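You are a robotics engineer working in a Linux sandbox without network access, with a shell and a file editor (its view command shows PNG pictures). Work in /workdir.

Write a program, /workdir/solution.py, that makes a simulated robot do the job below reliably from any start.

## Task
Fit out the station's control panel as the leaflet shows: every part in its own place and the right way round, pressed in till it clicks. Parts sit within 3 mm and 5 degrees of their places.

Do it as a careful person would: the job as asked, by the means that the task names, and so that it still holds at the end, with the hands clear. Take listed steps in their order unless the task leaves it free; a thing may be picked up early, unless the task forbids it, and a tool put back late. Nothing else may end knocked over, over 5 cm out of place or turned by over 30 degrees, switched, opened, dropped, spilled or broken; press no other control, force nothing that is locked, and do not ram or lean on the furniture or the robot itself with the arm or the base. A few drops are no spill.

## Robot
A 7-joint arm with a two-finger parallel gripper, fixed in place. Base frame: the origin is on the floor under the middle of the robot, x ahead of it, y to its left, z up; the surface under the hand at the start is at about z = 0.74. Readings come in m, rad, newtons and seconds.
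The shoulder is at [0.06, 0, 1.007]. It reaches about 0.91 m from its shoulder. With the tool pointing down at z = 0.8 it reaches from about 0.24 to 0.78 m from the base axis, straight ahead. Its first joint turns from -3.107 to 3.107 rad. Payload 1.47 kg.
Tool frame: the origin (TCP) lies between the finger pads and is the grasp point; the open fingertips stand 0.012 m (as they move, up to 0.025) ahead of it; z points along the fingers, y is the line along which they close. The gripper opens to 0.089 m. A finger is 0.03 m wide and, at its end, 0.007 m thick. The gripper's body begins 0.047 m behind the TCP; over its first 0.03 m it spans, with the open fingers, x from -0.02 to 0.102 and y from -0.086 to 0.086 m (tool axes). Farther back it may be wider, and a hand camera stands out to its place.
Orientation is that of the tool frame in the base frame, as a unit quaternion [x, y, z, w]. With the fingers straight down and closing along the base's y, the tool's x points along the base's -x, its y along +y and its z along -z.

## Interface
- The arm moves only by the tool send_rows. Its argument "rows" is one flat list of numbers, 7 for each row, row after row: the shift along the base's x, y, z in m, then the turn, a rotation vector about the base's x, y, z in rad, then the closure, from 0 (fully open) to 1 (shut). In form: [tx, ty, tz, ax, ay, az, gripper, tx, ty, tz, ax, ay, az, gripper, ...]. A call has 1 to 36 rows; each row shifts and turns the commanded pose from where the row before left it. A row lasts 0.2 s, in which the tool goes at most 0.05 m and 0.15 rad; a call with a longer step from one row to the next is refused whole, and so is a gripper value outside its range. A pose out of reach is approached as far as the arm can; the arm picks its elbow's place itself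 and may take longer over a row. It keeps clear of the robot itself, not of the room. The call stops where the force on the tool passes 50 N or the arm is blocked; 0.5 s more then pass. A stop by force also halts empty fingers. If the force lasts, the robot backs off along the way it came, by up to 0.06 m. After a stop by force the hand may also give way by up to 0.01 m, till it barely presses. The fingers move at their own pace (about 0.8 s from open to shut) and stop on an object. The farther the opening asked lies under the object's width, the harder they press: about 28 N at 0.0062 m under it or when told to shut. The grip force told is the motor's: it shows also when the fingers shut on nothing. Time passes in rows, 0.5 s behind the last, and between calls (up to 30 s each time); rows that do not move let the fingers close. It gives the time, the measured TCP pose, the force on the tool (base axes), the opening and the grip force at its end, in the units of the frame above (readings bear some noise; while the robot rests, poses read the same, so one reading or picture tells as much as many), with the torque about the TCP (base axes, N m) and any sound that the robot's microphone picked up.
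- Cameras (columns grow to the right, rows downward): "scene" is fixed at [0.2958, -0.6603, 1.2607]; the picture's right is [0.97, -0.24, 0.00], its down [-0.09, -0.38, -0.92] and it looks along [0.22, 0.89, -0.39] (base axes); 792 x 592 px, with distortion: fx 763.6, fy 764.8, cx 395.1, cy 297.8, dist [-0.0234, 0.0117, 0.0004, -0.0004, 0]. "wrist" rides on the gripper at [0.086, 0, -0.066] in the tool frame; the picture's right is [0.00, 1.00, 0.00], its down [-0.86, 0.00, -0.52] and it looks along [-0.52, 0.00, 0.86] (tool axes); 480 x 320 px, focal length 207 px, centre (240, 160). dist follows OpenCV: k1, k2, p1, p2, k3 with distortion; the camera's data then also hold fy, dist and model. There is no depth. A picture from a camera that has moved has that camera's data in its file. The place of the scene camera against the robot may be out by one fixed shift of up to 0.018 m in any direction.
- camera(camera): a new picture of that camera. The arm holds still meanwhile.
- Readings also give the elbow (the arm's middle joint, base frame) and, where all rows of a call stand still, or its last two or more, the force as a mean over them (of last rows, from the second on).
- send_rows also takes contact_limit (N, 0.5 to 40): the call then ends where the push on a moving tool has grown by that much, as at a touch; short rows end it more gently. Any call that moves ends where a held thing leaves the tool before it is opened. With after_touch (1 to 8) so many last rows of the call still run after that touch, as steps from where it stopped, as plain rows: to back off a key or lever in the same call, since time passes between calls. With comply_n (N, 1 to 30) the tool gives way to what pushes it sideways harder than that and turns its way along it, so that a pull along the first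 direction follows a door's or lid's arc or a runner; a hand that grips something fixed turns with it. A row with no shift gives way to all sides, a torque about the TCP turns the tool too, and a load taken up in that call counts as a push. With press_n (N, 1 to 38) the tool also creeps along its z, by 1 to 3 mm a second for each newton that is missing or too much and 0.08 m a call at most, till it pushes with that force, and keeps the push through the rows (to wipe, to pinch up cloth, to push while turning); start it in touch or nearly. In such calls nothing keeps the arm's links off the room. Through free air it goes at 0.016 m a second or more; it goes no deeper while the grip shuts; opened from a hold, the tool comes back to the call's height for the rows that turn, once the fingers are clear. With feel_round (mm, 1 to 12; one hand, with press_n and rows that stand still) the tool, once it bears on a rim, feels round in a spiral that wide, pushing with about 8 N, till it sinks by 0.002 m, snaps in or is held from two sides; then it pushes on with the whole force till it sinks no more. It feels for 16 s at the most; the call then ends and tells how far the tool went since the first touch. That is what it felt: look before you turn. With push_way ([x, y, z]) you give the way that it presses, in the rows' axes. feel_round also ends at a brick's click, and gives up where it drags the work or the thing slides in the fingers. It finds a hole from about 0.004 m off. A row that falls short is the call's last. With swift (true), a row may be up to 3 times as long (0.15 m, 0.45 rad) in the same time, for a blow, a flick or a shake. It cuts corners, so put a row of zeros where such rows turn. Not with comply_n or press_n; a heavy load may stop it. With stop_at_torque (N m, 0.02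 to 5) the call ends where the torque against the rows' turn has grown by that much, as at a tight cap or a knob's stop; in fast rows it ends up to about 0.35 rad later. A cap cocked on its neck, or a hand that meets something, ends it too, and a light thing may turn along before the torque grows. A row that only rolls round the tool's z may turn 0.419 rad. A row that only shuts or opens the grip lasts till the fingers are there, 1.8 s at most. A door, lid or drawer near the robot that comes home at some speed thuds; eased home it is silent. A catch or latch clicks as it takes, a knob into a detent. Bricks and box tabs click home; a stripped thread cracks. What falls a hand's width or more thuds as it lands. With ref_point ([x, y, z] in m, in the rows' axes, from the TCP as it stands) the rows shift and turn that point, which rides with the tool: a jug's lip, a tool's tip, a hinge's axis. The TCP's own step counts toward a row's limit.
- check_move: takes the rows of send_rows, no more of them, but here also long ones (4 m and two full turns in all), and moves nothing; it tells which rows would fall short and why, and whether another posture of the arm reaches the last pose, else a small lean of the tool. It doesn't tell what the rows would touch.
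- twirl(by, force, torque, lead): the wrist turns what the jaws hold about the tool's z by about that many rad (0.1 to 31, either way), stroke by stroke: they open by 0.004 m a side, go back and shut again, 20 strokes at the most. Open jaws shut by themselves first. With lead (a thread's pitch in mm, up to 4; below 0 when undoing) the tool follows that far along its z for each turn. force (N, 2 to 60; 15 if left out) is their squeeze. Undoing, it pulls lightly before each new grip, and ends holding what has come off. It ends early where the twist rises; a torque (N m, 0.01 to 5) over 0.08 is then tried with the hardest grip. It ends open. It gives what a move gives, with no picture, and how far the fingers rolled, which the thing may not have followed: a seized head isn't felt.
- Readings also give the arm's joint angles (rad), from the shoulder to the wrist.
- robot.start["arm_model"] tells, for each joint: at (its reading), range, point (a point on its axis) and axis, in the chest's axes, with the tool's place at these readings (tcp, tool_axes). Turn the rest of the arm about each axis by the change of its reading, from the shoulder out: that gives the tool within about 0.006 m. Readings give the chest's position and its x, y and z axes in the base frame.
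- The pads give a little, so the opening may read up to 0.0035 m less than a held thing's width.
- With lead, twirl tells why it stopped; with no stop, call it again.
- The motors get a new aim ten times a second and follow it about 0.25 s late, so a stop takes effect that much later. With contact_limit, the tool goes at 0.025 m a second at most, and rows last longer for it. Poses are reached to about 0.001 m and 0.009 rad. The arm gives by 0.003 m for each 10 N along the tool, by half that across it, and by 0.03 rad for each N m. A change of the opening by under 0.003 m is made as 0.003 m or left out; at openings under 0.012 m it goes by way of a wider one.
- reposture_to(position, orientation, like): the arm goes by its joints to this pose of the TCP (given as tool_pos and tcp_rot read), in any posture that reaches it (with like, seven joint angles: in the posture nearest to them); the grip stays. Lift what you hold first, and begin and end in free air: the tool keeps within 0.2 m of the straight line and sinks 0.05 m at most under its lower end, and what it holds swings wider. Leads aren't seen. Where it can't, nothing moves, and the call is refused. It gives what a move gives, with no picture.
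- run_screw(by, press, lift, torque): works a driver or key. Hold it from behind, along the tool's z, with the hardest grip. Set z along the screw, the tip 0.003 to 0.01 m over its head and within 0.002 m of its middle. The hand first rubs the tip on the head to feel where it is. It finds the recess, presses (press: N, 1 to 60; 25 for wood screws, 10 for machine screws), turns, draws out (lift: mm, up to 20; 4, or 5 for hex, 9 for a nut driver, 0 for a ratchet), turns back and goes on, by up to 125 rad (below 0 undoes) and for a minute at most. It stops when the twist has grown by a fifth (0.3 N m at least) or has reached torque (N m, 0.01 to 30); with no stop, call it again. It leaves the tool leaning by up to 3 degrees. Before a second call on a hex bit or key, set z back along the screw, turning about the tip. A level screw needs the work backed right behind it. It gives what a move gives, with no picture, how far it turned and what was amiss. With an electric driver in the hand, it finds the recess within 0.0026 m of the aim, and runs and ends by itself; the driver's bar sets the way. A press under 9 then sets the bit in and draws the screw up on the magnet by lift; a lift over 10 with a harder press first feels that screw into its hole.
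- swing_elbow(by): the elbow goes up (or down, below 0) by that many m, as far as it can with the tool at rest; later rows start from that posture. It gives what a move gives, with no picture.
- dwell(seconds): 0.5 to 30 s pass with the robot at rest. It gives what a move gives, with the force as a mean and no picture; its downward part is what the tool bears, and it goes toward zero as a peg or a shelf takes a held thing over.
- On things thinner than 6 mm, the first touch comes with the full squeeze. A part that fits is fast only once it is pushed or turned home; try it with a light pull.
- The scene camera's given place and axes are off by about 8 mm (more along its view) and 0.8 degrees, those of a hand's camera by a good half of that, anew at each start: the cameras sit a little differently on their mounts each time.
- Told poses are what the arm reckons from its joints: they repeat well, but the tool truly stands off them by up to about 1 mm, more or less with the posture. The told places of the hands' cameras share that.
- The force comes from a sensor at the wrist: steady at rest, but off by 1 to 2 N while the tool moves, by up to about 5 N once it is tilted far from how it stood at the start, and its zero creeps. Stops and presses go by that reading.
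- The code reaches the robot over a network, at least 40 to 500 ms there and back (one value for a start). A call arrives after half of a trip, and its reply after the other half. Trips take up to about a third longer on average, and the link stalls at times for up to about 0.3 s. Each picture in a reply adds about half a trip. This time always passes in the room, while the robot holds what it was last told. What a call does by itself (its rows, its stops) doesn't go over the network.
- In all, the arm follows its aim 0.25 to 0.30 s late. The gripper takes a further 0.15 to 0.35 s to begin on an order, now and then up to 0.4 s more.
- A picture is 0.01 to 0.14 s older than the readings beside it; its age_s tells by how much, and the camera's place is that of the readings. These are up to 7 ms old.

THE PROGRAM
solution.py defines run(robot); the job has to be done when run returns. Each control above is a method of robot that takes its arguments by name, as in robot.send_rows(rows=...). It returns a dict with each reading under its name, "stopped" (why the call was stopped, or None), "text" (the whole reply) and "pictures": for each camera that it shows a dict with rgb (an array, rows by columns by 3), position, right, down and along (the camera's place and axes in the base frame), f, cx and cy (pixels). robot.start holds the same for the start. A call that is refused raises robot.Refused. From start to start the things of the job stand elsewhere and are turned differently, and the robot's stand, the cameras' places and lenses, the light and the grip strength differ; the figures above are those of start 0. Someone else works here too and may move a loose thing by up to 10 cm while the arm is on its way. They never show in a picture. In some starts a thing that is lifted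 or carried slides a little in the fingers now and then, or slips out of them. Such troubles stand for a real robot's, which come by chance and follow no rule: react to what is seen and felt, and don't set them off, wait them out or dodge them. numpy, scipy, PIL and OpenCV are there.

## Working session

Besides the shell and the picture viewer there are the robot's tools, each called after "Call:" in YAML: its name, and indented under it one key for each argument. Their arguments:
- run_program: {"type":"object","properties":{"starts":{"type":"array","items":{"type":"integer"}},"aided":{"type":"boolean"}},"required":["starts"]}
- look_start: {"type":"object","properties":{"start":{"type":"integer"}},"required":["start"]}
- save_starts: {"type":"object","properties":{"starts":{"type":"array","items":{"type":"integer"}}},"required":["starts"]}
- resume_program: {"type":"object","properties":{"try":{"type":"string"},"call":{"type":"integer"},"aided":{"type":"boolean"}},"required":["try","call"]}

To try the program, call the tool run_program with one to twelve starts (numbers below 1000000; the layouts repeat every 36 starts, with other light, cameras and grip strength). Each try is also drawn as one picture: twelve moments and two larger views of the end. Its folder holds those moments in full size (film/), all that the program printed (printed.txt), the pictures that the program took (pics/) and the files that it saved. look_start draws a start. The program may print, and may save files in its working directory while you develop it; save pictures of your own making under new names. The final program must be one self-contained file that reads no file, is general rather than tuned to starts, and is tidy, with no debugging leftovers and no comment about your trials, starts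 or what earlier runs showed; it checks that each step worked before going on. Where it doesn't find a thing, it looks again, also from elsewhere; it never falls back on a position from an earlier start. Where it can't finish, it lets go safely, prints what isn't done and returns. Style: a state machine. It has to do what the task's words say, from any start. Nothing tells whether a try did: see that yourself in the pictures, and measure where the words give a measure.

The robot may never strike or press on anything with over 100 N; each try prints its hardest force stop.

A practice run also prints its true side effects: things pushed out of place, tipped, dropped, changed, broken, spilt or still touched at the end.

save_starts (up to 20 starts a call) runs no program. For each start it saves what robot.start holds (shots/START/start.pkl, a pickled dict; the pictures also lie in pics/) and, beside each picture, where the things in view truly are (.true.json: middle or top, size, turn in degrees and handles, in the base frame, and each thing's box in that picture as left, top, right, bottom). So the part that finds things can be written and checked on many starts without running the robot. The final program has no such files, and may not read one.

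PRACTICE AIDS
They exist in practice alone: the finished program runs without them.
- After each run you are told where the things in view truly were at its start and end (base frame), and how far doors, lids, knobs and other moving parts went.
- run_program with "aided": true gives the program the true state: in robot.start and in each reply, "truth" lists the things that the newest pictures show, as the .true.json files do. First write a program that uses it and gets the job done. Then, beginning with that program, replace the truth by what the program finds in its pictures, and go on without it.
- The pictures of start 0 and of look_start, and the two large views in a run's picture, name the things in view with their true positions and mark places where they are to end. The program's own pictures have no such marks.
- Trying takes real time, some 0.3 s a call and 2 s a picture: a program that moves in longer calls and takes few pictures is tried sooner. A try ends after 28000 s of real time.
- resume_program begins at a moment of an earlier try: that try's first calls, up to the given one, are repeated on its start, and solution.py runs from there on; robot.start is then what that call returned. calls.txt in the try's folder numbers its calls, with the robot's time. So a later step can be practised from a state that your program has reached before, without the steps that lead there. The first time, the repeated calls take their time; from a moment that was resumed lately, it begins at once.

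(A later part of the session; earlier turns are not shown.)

View /workdir/v/a.png

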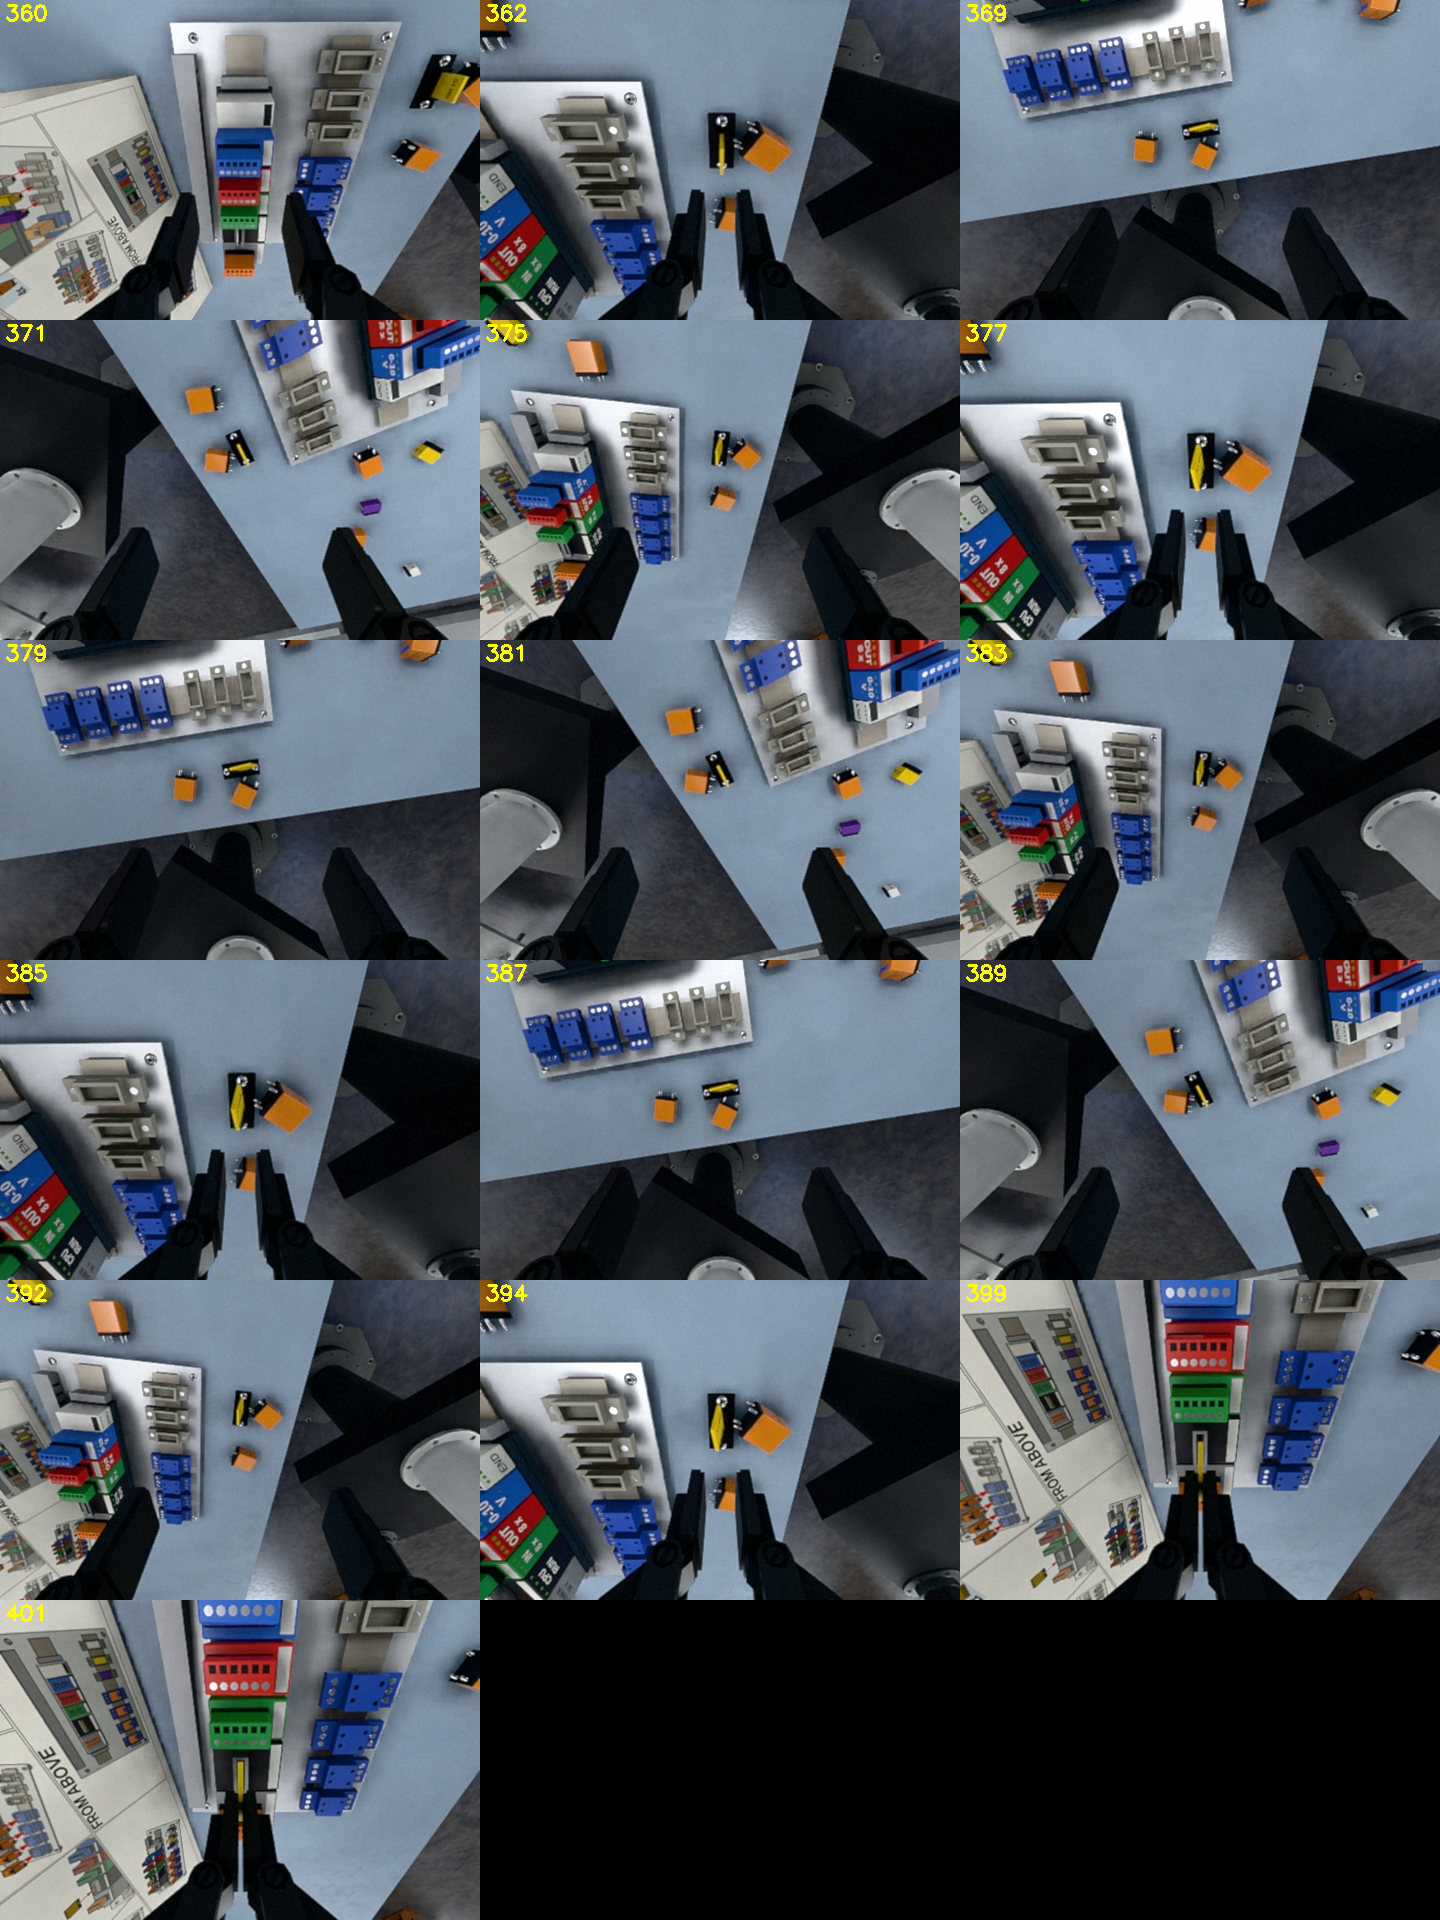

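```bash
cd /workdir; cat src/a_head.py src/b_shapes.py src/c_vision.py
```

```text
"""Fit out the control panel as its leaflet shows.

A state machine finds the panel and the loose parts with the wrist camera, by fitting box
models to its pictures.  Part by part, in the leaflet's order, it stands the part up on a
free spot of the bench, takes it from above, measures how it sits in the fingers, plugs it
in and presses it home.  Lengths are in metres, except in the shapes, which are in mm.
"""
import itertools
from collections import namedtuple

import cv2
import numpy as np
from scipy import ndimage
from scipy.spatial.transform import Rotation

MM = 0.001
BENCH_Z = 0.74
EX, EY, UP = np.eye(3)


# ---------------------------------------------------------------- poses

def unit(v):
    return v / (np.linalg.norm(v, axis=-1, keepdims=True) + 1e-12)


def turn(rotvec):
    return cv2.Rodrigues(np.asarray(rotvec, float))[0]


def turn_of(R):
    return Rotation.from_matrix(R).as_rotvec()


def pose(R=None, p=(0, 0, 0)):
    T = np.eye(4)
    if R is not None:
        T[:3, :3] = R
    T[:3, 3] = p
    return T


def inverse(T):
    return pose(T[:3, :3].T, -T[:3, :3].T @ T[:3, 3])


def carry(T, points):
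    return points @ T[:3, :3].T + T[:3, 3]


def shifted(T, by):
    """One pose or several, moved along the base's axes."""
    out = T.copy()
    out[..., :3, 3] += by
    return out


def heading(v):
    return float(np.arctan2(v[1], v[0]))


def wrap(angle):
    return (angle + np.pi) % (2 * np.pi) - np.pi


def gap_between(A, B):
    """Distance and angle between two poses."""
    cos = (np.sum(A[:3, :3] * B[:3, :3]) - 1) / 2
    return np.linalg.norm(A[:3, 3] - B[:3, 3]), np.arccos(np.clip(cos, -1, 1))


# ---------------------------------------------------------------- shapes

COLOURS = {
    'bench': (122, 140, 155), 'floor': (32, 31, 36), 'black': (14, 17, 22), 'coal': (32, 35, 39),
    'grey': (128, 131, 132), 'white': (200, 203, 196), 'green': (25, 135, 58), 'red': (180, 28, 22),
    'blue': (20, 88, 175), 'orange': (205, 120, 20), 'amber': (205, 108, 18), 'purple': (95, 45, 142),
    'yellow': (200, 172, 10), 'steel': (170, 174, 177), 'plate': (170, 173, 175), 'duct': (160, 162, 164),
    'rail': (150, 145, 130), 'rack': (44, 54, 62), 'gold': (205, 168, 62), 'socket': (30, 68, 155),
    'beige': (135, 135, 122), 'paper': (190, 190, 178),
}
COLOUR_NAMES = list(COLOURS)
PALETTE = np.array(list(COLOURS.values()), np.float32)
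FILM = 0.06
LEAFLET_LEAN = np.radians(30)
BAYS = ((-83, 42), (-39, 42), (-2, 28), (28, 28), (58, 28), (86, 24))
RELAY_X, FUSE_X = (-122, -80, -38, 4), (56, 90, 124)
RELAY_PINS = ((-7.6, -9.8), (7.6, -9.8), (-5, 9.8), (5, 9.8))
RACK_Y, RAIL_Y, CROWN_Y = 38, -60, 5
BAY_FLOOR, RELAY_TOP, FUSE_FLOOR, CARD_FLOOR = 25.5, 37.5, 28.5, 4


def box(x, y, z, colour, bevel=0.0):
    """One box from three ranges; a single number is a width about zero."""
    ranges = [sorted(r) if np.ndim(r) else (-r / 2, r / 2) for r in (x, y, z)]
    return [(*np.transpose(ranges), colour, bevel)]


def about(middle, width):
    return middle - width / 2, middle + width / 2


def walls(x, y, outer, inner, z, colour):
    """The four walls of a pocket centred on x, y."""
    out = []
    for s in (-1, 1):
        out += box((x + s * inner[0] / 2, x + s * outer[0] / 2), about(y, outer[1]), z, colour)
        out += box(about(x, inner[0]), (y + s * inner[1] / 2, y + s * outer[1] / 2), z, colour)
    return out


def grown(boxes, by):
    return [(lo - by, hi + by, *rest) for lo, hi, *rest in boxes]


def moved_boxes(boxes, by):
    return [(lo + by, hi + by, *rest) for lo, hi, *rest in boxes]


class Shape:
    """A rigid thing made of coloured boxes, with points spread along its edges."""

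    def __init__(self, boxes, spacing=1.5):
        self.boxes = boxes
        self.lo = np.array([b[0] for b in boxes]) * MM
        self.hi = np.array([b[1] for b in boxes]) * MM
        self.colour = np.array([COLOUR_NAMES.index(b[2]) for b in boxes])
        self.bounds = np.array([self.lo.min(0), self.hi.max(0)])
        self.middle = self.bounds.mean(0)
        self.size = self.bounds[1] - self.bounds[0]
        self.bulky = np.flatnonzero((self.hi - self.lo).min(1) > 0.9 * MM)
        self.corners = np.where(np.indices((2, 2, 2)).reshape(3, 8).T, self.hi[:, None], self.lo[:, None])
        points, axes, owners, sides = [], [], [], []
        for i, (lo, hi) in enumerate(zip(self.lo, self.hi)):
            size, inset = hi - lo, boxes[i][3] * MM
            for axis, s1, s2 in itertools.product(range(3), (-1, 1), (-1, 1)):
                side = np.roll([0, s1, s2], axis)
                if size[axis] < 1.5 * MM or np.any((size < 0.2 * MM) & (side < 0)):
                    continue
                n = max(1, int(size[axis] / (spacing * MM)) - 1)
                along = (np.arange(n) - (n - 1) / 2) * spacing * MM
                points.append((lo + hi) / 2 + side * (size / 2 - inset) + np.outer(along, np.eye(3)[axis]))
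                axes += [axis] * n
                owners += [i] * n
                sides += [side] * n
        self.edge_point = np.vstack(points)
        self.edge_axis, self.edge_owner, self.edge_side = np.array(axes), np.array(owners), np.array(sides)

    def keep_edges_near(self, point, radius):
        near = np.linalg.norm(self.edge_point - point, axis=1) < radius
        self.edge_point, self.edge_axis = self.edge_point[near], self.edge_axis[near]
        self.edge_owner, self.edge_side = self.edge_owner[near], self.edge_side[near]
        return self

    def cast(self, origin, rays):
        """For each ray: where along it the shape is first met (inf for never), which box, which axis."""
        step = (1 / np.where(np.abs(rays) < 1e-9, 1e-9, rays)).astype(np.float32)
        lo, hi = (self.lo - origin).astype(np.float32), (self.hi - origin).astype(np.float32)
        enter, leave = 0, np.inf
        for k in range(3):
            a, b = np.outer(step[:, k], lo[:, k]), np.outer(step[:, k], hi[:, k])
            enter, leave = np.maximum(enter, np.minimum(a, b)), np.minimum(leave, np.maximum(a, b))
        enter[enter >= leave] = np.inf
        first = enter.argmin(1)
        axis = np.minimum(lo[first] * step, hi[first] * step).argmax(1)
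        return enter[np.arange(len(rays)), first], first, axis

    def seen_from(self, eye, n):
        """Surface points spread evenly over the outline, their colours, and the outline's area."""
        ahead = unit(self.middle - eye)
        side = unit(np.cross(ahead, (0.38, 0.53, 0.76)))
        frame = np.array([side, np.cross(ahead, side)])
        spans = 1.1 * np.abs(frame) @ self.size
        grid = (np.indices((n, n)).reshape(2, -1).T + 0.5) / n - 0.5
        rays = self.middle - eye + (grid * spans) @ frame
        reach, which, _ = self.cast(eye, rays)
        hit = np.isfinite(reach)
        return eye + rays[hit] * reach[hit, None], self.colour[which[hit]], spans.prod() * hit.mean()


def module_shape(width, top, colour, crown):
    out = box(width, 50, (8, top), colour, 0.25) + box(width - 6, 44, (0, 8), 'black')
    out += box(width - 3.4, (-24, -17), (top, top + FILM), 'black' if colour == 'white' else 'white')
    for z in np.arange(16, top - 7, 5):
        out += box(width - 8, (25, 25 + FILM), about(z, 1.6), 'black')
    if crown == 'socket':
        out += walls(0, CROWN_Y, (17.8, 35.8), (12.6, 30.6), (top, top + 6), 'black')
    elif crown == 'slot':
        out += walls(0, CROWN_Y, (31, 10), (25, 3.6), (top, top + 10.5), 'steel')
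    return Shape(out)


def terminal_shape(colour):
    out = box(16, 34, (6, 24), colour, 0.2) + box(12, 30, (0, 6), colour)
    for y in np.arange(-12.5, 13, 5):
        out += box(about(4, 3.8), about(y, 3.4), (24, 24 + FILM), 'black')
        out += box(about(-3.5, 3.3), about(y, 3.3), (24, 24.3), 'steel')
    return Shape(out, 1.2)


def relay_shape():
    out = box(22, 28, (11, 43.3), 'orange', 0.4) + box(22, 28, (7, 11), 'black', 0.2)
    out += box(10, (-12, -5), (43.3, 44), 'blue')
    for x, y in RELAY_PINS:
        out += box(about(x, 2), about(y, 2), (0, 7), 'steel')
    return Shape(out, 1.2)


def fuse_shape(colour):
    return Shape(box(15, 30, (7, 25), colour, 0.25) + box(11, 26, (0, 7), 'black'), 1.2)


def card_shape():
    return Shape(box(24, 3, (0, 32), 'yellow'), 1.2)


def holder_shape(with_card):
    out = box(54, 20, (0, CARD_FLOOR), 'black') + walls(0, 0, (31, 10), (25, 3.6), (CARD_FLOOR, 12), 'black')
    return Shape(out + (box(24, 3, (CARD_FLOOR, CARD_FLOOR + 32), 'yellow') if with_card else []))


def leaflet_shape(thickness, height):
    """The sheet, with z up its slope and y into its back."""
    return Shape(box(420, (0, thickness), (0, height), 'paper'), 5)


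def panel_shape():
    out = box(310, (-104.3, 105.7), (9, 12), 'plate') + box((-134, 130), (84, 104), (12, 30), 'duct')
    out += box(290, about(RACK_Y, 35), (12, 19.5), 'rail') + box(290, about(RAIL_Y, 35), (12, 19.5), 'rail')
    left, right, top = -105, 99, BAY_FLOOR + 8
    out += box((-107, 101), about(RACK_Y, 56), (19.5, BAY_FLOOR), 'rack')
    for s in (-1, 1):
        out += box((left, right), (RACK_Y + s * 22.3, RACK_Y + s * 26), (BAY_FLOOR, top), 'rack')
    ends = [left] + [x + s * (w - 5.4) / 2 for x, w in BAYS for s in (-1, 1)] + [right]
    for a, b in zip(ends[::2], ends[1::2]):
        out += box((a, b), about(RACK_Y, 44.6), (BAY_FLOOR, top), 'rack')
    for x, _ in BAYS:
        out += box(about(x, 6.3), about(RACK_Y, 28.5), (BAY_FLOOR, BAY_FLOOR + FILM), 'gold')
    for x in (-112.8, 106.8):
        out += box(about(x, 10.2), about(RACK_Y, 44), (19.5, 35.5), 'duct')
    for x in RELAY_X:
        out += box(about(x, 28.5), about(RAIL_Y, 61.5), (19.5, 27.5), 'socket')
        out += box(about(x, 28.5), about(RAIL_Y, 29), (27.5, RELAY_TOP), 'socket')
        for u, v in RELAY_PINS:
            out += box(about(x + u, 3.7), about(RAIL_Y + v, 3.7), (RELAY_TOP, RELAY_TOP + FILM), 'black')
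    for x in FUSE_X:
        out += box(about(x, 19), about(RAIL_Y, 58), (19.5, FUSE_FLOOR), 'beige')
        out += walls(x, RAIL_Y, (17.8, 32.8), (11.6, 26.6), (FUSE_FLOOR, FUSE_FLOOR + 7), 'beige')
    return Shape(out, 2.0)


def fingertip_reach(opening):
    """How far the fingertips stand ahead of the TCP at this opening."""
    return np.sqrt(0.055 ** 2 - (opening / 2 - 0.009) ** 2) - 0.030


def finger_boxes(opening):
    w, tip = opening / MM / 2, fingertip_reach(opening) / MM
    out = []
    for s in (-1, 1):
        for x, y, z in ((31, (0, 7.5), (38, 0)), (18, (7, 13), (42, 8)), (30, (0, 20), (56, 38)),
                        (30, (0, 34), (72, 52)), (30, (0, 51), (92, 66))):
            out += box(x, (s * (w + y[0]), s * (w + y[1])), (tip - z[0], tip - z[1]), 'black')
    return out


def body_boxes():
    """The gripper's housing, the camera on its stalk, and the flange."""
    return (box(48, 104, (-60, -47), 'white') + box(62, 104, (-85, -60), 'white')
            + box(76, 104, (-195, -85), 'white') + box((-57, -32), 34, (-124, -84), 'black')
            + box((74, 113), 26, (-104, -68), 'black') + box((36, 90), 14, (-132, -88), 'black'))

# ---------------------------------------------------------------- pictures and edge fitting

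def opponent(rgb):
    """Brightness, red against green, and green against blue."""
    return rgb @ np.array([[1 / 3, 1, 0], [1 / 3, -1, 1], [1 / 3, 0, -1]], np.float32)


BIN_LOW, BIN_SIZE, BIN_COUNT = np.array([0, -150, -141]), np.array([6, 3, 3]), np.array([48, 120, 115])


def colour_table():
    """The log likelihood of every binned colour for each material, under any shade and glare."""
    shades = {1.25: 0.4, 1.1: 1.5, 0.95: 2, 0.8: 1.2, 0.65: 0.8, 0.5: 0.6, 0.35: 0.25}
    glares = {0: 1, 35: 0.5, 60: 0.2, 90: 0.08, 125: 0.04, 160: 0.02}
    table = []
    for name, rgb in zip(COLOUR_NAMES, PALETTE):
        if name == 'bench':
            looks = [(rgb.mean() * k + (rgb - rgb.mean()) * k ** 0.4, w) for k, w in shades.items()]
        else:
            looks = [(np.hypot(rgb * k, g), w * u) for k, w in shades.items() for g, u in glares.items()]
        means, weights = opponent(np.array([a for a, _ in looks])), np.array([w for _, w in looks])
        tint = 3 + 0.05 * np.linalg.norm(means[:, 1:], axis=1)
        bells = []
        for k, spread in enumerate((8 + 0.04 * means[:, 0], tint, tint)):
            z = (BIN_LOW[k] + BIN_SIZE[k] * np.arange(BIN_COUNT[k]) - means[:, k, None]) / spread[:, None]
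            bells.append((1 + z ** 2 / 6) ** -3.5 / (2.6 * spread[:, None]))
        tints = (bells[1][:, :, None] * bells[2][:, None]).reshape(len(looks), -1)
        density = (bells[0].T * weights / weights.sum()) @ tints
        table.append(np.log(density.ravel() + 1e-8).astype(np.float32))
    return np.array(table)


COLOUR_TABLE = colour_table()
BEST_COLOUR = COLOUR_TABLE.max(0)
PROOF = 3.0
BURNT_OUT, WHITE = (248, 235, 225), COLOUR_NAMES.index('white')


class View:
    """A wrist picture.  mount is the camera's pose in the tool frame, shared by all views."""

    def __init__(self, picture, tool, opening, mount):
        self.f, self.centre = picture['f'], np.array([picture['cx'], picture['cy']]) - 0.5
        self.raw = np.asarray(picture['rgb'], np.float32)
        self.image = self.raw
        self.height, self.width = self.raw.shape[:2]
        self.tool, self.opening, self.mount = tool, opening, mount
        self.hand = (Shape(grown(finger_boxes(opening), 1), 50), tool)
        self.pixels = np.indices((self.width, self.height)).T
        self.code = self.blind = self.bare = self.ground = self.top = None

    @property
    def camera(self):
        return self.tool @ self.mount

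    def balance(self, gain):
        """Scale the channels so that the bench has its usual colour, and bin the colours; burnt-out ones are white."""
        self.image = self.raw * np.float32(gain)
        colours = np.where(np.all(self.raw > BURNT_OUT, 2, keepdims=True), 0.9 * PALETTE[WHITE], self.image)
        bins = np.clip(np.rint((opponent(colours) - BIN_LOW) / BIN_SIZE), 0, BIN_COUNT - 1).astype(int)
        self.code = np.ravel_multi_index(bins.transpose(2, 0, 1), BIN_COUNT)

    def silhouettes(self, shape, T):
        """Outline, colour and top height of each box of a shape, the lowest first."""
        corners = carry(T, shape.corners[shape.bulky])
        pixels, depth = self.project(corners)
        tops = corners[..., 2].max(1)
        for i in np.argsort(tops):
            if depth[i].min() > 0.005:
                yield cv2.convexHull(np.rint(pixels[i]).astype(np.int32)), int(shape.colour[shape.bulky[i]]), tops[i]

    def expect(self, things):
        """Note what each pixel would show if there were only these things (shape, pose)."""
        self.ground, self.top = self.bare.copy(), np.zeros(self.bare.shape, np.float32)
        for shape, T in sorted(things, key=lambda thing: carry(thing[1], thing[0].corners)[..., 2].max()):
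            for outline, colour, top in self.silhouettes(shape, T):
                cv2.fillConvexPoly(self.ground, outline, colour)
                cv2.fillConvexPoly(self.top, outline, float(top))

    def evidence(self, points, colours):
        """How much better these colours at these points explain the picture than what is expected there.

        Also tells which of the points the picture can say anything about.
        """
        pixels, depth = self.project(points)
        u = np.clip(np.rint(pixels[..., 0]), 0, self.width - 1).astype(int)
        v = np.clip(np.rint(pixels[..., 1]), 0, self.height - 1).astype(int)
        code, seen = self.code[v, u], self.shows(pixels, 0) & (depth > 0.02) & ~self.blind[v, u]
        likely = COLOUR_TABLE[colours, code]
        proof = np.minimum(likely - COLOUR_TABLE[self.ground[v, u], code], PROOF)
        proof = np.maximum(np.minimum(proof, PROOF - 0.7 * (BEST_COLOUR[code] - likely - 1)), -PROOF)
        seen &= (points[..., 2] > self.top[v, u]) | (proof > 1)
        return proof * seen, seen

    def project(self, points):
        """Pixels and depths of points in the base frame."""
        local = carry(inverse(self.camera), points)
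        depth = np.maximum(local[..., 2], 1e-3)
        return local[..., :2] / depth[..., None] * self.f + self.centre, local[..., 2]

    def rays(self, pixels):
        flat = (np.asarray(pixels, float) - self.centre) / self.f
        return np.concatenate([flat, np.ones_like(flat[..., :1])], -1) @ self.camera[:3, :3].T

    def onto(self, pixels, z):
        """Where the pixels' rays meet the level plane at height z."""
        rays, eye = self.rays(pixels), self.camera[:3, 3]
        return eye + rays * (z - eye[2]) / np.minimum(rays[..., 2:], -1e-3)

    def shows(self, pixels, border=2):
        return np.all((pixels >= border) & (pixels < np.array([self.width, self.height]) - 1 - border), -1)

    def hidden(self, points, blockers):
        """Which points lie behind the fingers or one of the blockers (shape, pose)."""
        eye = self.camera[:3, 3]
        out = np.zeros(len(points), bool)
        rays = unit(points - eye)
        for shape, T in [self.hand] + list(blockers):
            offset = carry(T, shape.middle) - eye
            reach = max(offset @ offset - shape.size @ shape.size / 4, 0)
            near = np.flatnonzero(rays @ offset >= np.sqrt(reach)) if reach else np.arange(len(points))
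            if len(near):
                back = inverse(T)
                out[near] |= shape.cast(carry(back, eye), (points[near] - eye) @ T[:3, :3])[0] < 0.995
        return out


def sample(image, pixels):
    """Bilinear values of an image at an array of pixels with two leading dimensions."""
    pixels = np.asarray(pixels, np.float32)
    return cv2.remap(image, pixels, None, cv2.INTER_LINEAR, borderMode=cv2.BORDER_REPLICATE)


class Outline:
    """The edges of a shape that a view should show, and the colour step expected across each."""

    def __init__(self, view, shape, T, blockers=(), on_bench=True):
        eye = carry(inverse(T), view.camera[:3, 3])
        rays = shape.edge_point - eye
        pixels, depth = view.project(carry(T, shape.edge_point))
        facing = (rays * shape.edge_side < 0).any(1)
        index = np.flatnonzero(view.shows(pixels, 4) & (depth > 0.02) & facing)
        rays, depth = rays[index], depth[index]
        across = unit(np.cross(np.eye(3)[shape.edge_axis[index]], rays))
        offset = across * (0.8 * depth / view.f)[:, None]
        hits = [shape.cast(eye, rays + s * offset) for s in (-1, 1)]
        own = [(box_ == shape.edge_owner[index]) & (np.abs(t - 1) * depth < 4 * MM) for t, box_, _ in hits]
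        covered = [(t - 1) * depth < -4 * MM for t, _, _ in hits]
        colours = [np.where(np.isfinite(t), shape.colour[box_], 0) for t, box_, _ in hits]
        backdrop = ~np.isfinite(hits[0][0]) | ~np.isfinite(hits[1][0])
        alike = (colours[0] == colours[1]) & (hits[0][2] == hits[1][2])
        keep = (own[0] | own[1]) & ~covered[0] & ~covered[1] & ~alike
        for s in (-2.5, 2.5):
            keep[keep] &= ~view.hidden(carry(T, (eye + rays + s * offset)[keep]), blockers)
        step = (PALETTE[colours[1]] - PALETTE[colours[0]])[keep]
        signed = np.linalg.norm(step, axis=1) > 55
        if not on_bench:
            signed &= ~backdrop[keep]
        self.view, self.index = view, index[keep]
        self.points, self.across = shape.edge_point[self.index], across[keep]
        self.along = np.eye(3)[shape.edge_axis[self.index]]
        self.step, self.signed = unit(step), signed
        self.weight = np.where((colours[0] == colours[1])[keep], 0.4, 1.0)

    def search(self, T, reach):
        """Look across each edge for the picture's own edge, up to reach pixels away."""
        view, world = self.view, carry(T, self.points)
        pixels = view.project(world)[0]
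        tangent = unit(view.project(world + self.along @ T[:3, :3].T * MM)[0] - pixels)
        normal = tangent[:, ::-1] * (1, -1)
        outward = view.project(world + self.across @ T[:3, :3].T * MM)[0] - pixels
        normal *= np.sign(np.sum(normal * outward, 1))[:, None]
        s = np.arange(-np.ceil(reach) - 1.5, np.ceil(reach) + 1.6, 0.5)
        line = pixels[:, None] + normal[:, None] * s[:, None]
        profile = sum(sample(view.image, line + k * tangent[:, None]) for k in (-1, 0, 1)) / 3
        slope = profile[:, 3:] - profile[:, :-3]
        s = s[3:] - 0.75
        size = np.linalg.norm(slope, axis=2)
        power = np.where(self.signed[:, None], np.einsum('nsc,nc->ns', slope, self.step), size)
        mid = power[:, 1:-1]
        peak = (mid >= power[:, :-2]) & (mid > power[:, 2:]) & (mid > 0)
        merit = np.sqrt(np.maximum(mid, 0)) * peak * np.exp(-0.5 * (s[1:-1] / (0.7 * reach)) ** 2)
        best, rows = merit.argmax(1) + 1, np.arange(len(pixels))
        a, b, c = (power[rows, best + k] for k in (-1, 0, 1))
        shift = s[best] + 0.5 * np.clip(0.5 * (a - c) / np.minimum(a - 2 * b + c, -1e-6), -0.5, 0.5)
        self.normal, self.found = normal, pixels + normal * shift[:, None]
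        self.trust = np.clip((b - 4) / 16, 0, 1) * (merit.max(1) > 0) * self.weight

    def errors(self, T):
        """Pixel errors, the points in the base frame, and each error's gradient by its point."""
        view, world = self.view, carry(T, self.points)
        pixels, depth = view.project(world)
        flat = (pixels - view.centre) / view.f
        local = np.c_[self.normal, -np.sum(self.normal * flat, 1)] * (view.f / depth)[:, None]
        return np.sum((pixels - self.found) * self.normal, 1), world, local @ view.camera[:3, :3].T


def robust(errors, scale):
    return np.maximum(1 - (errors / scale) ** 2, 0) ** 2


def nudged(T, step, pivot):
    R = turn(step[3:])
    return pose(R @ T[:3, :3], R @ (T[:3, 3] - pivot) + pivot + step[:3])


def fit_edges(views, shape, T, slack, reaches=(5, 3, 2, 1.5), blockers=(), on_bench=True, axes=None):
    """Refine a pose.  slack: how far it may move (3 shifts, 3 turns) along axes (the base's).

    Returns the pose and the share of the expected edges that the pictures bear out.
    """
    basis = np.kron(np.eye(2), np.eye(3) if axes is None else axes)
    prior = basis @ np.diag(1 / np.square(slack)) @ basis.T
    moved, share = np.zeros(6), 0.0
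    for reach in reaches:
        outlines = [o for o in (Outline(v, shape, T, blockers, on_bench) for v in views) if len(o.points) > 5]
        if not outlines:
            return T, 0.0
        for outline in outlines:
            outline.search(T, reach)
        trust = np.concatenate([o.trust for o in outlines])
        for _ in range(3):
            errors, world, gradient = (np.concatenate(a) for a in zip(*(o.errors(T) for o in outlines)))
            pivot = carry(T, shape.middle)
            J = np.c_[gradient, np.cross(world - pivot, gradient)]
            w = trust * robust(errors, 1.2 * reach)
            step = -np.linalg.solve(J.T @ (J * w[:, None]) + prior, J.T @ (w * errors) + prior @ moved)
            T, moved = nudged(T, step, pivot), moved + step
        share = np.sum(trust * robust(errors, 2.0)) / sum(o.weight.sum() for o in outlines)
    return T, float(share)


def fit_mount(views, shape, T, mount, reaches):
    """Refine a level thing's pose together with the camera's mount, which is changed in place.

    The thing's height is left alone until the search has narrowed.
    """
    share = 0.0
    for reach in reaches:
        slack = [0.05, 0.05, 0.01 if reach < 3 else 1e-7, 1e-7, 1e-7, 0.2] + [0.01] * 3 + [0.02] * 3
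        prior = np.diag(1 / np.square(slack))
        outlines = [o for o in (Outline(v, shape, T) for v in views) if len(o.points) > 5]
        for outline in outlines:
            outline.search(T, reach)
        for _ in range(3):
            H, g, good = prior.copy(), np.zeros(12), 0.0
            for outline in outlines:
                errors, world, gradient = outline.errors(T)
                camera = outline.view.camera
                local, local_gradient = carry(inverse(camera), world), gradient @ camera[:3, :3]
                J = np.c_[gradient, np.cross(world - T[:3, 3], gradient),
                          -local_gradient, -np.cross(local, local_gradient)]
                w = outline.trust * robust(errors, 1.2 * reach)
                H += J.T @ (J * w[:, None])
                g += J.T @ (w * errors)
                good += np.sum(outline.trust * robust(errors, 2.0))
            step = -np.linalg.solve(H, g)
            T = nudged(T, step[:6], T[:3, 3])
            mount[:] = mount @ pose(turn(step[9:]), step[6:9])
        share = good / max(sum(o.weight.sum() for o in outlines), 1)
    return T, float(share)
```

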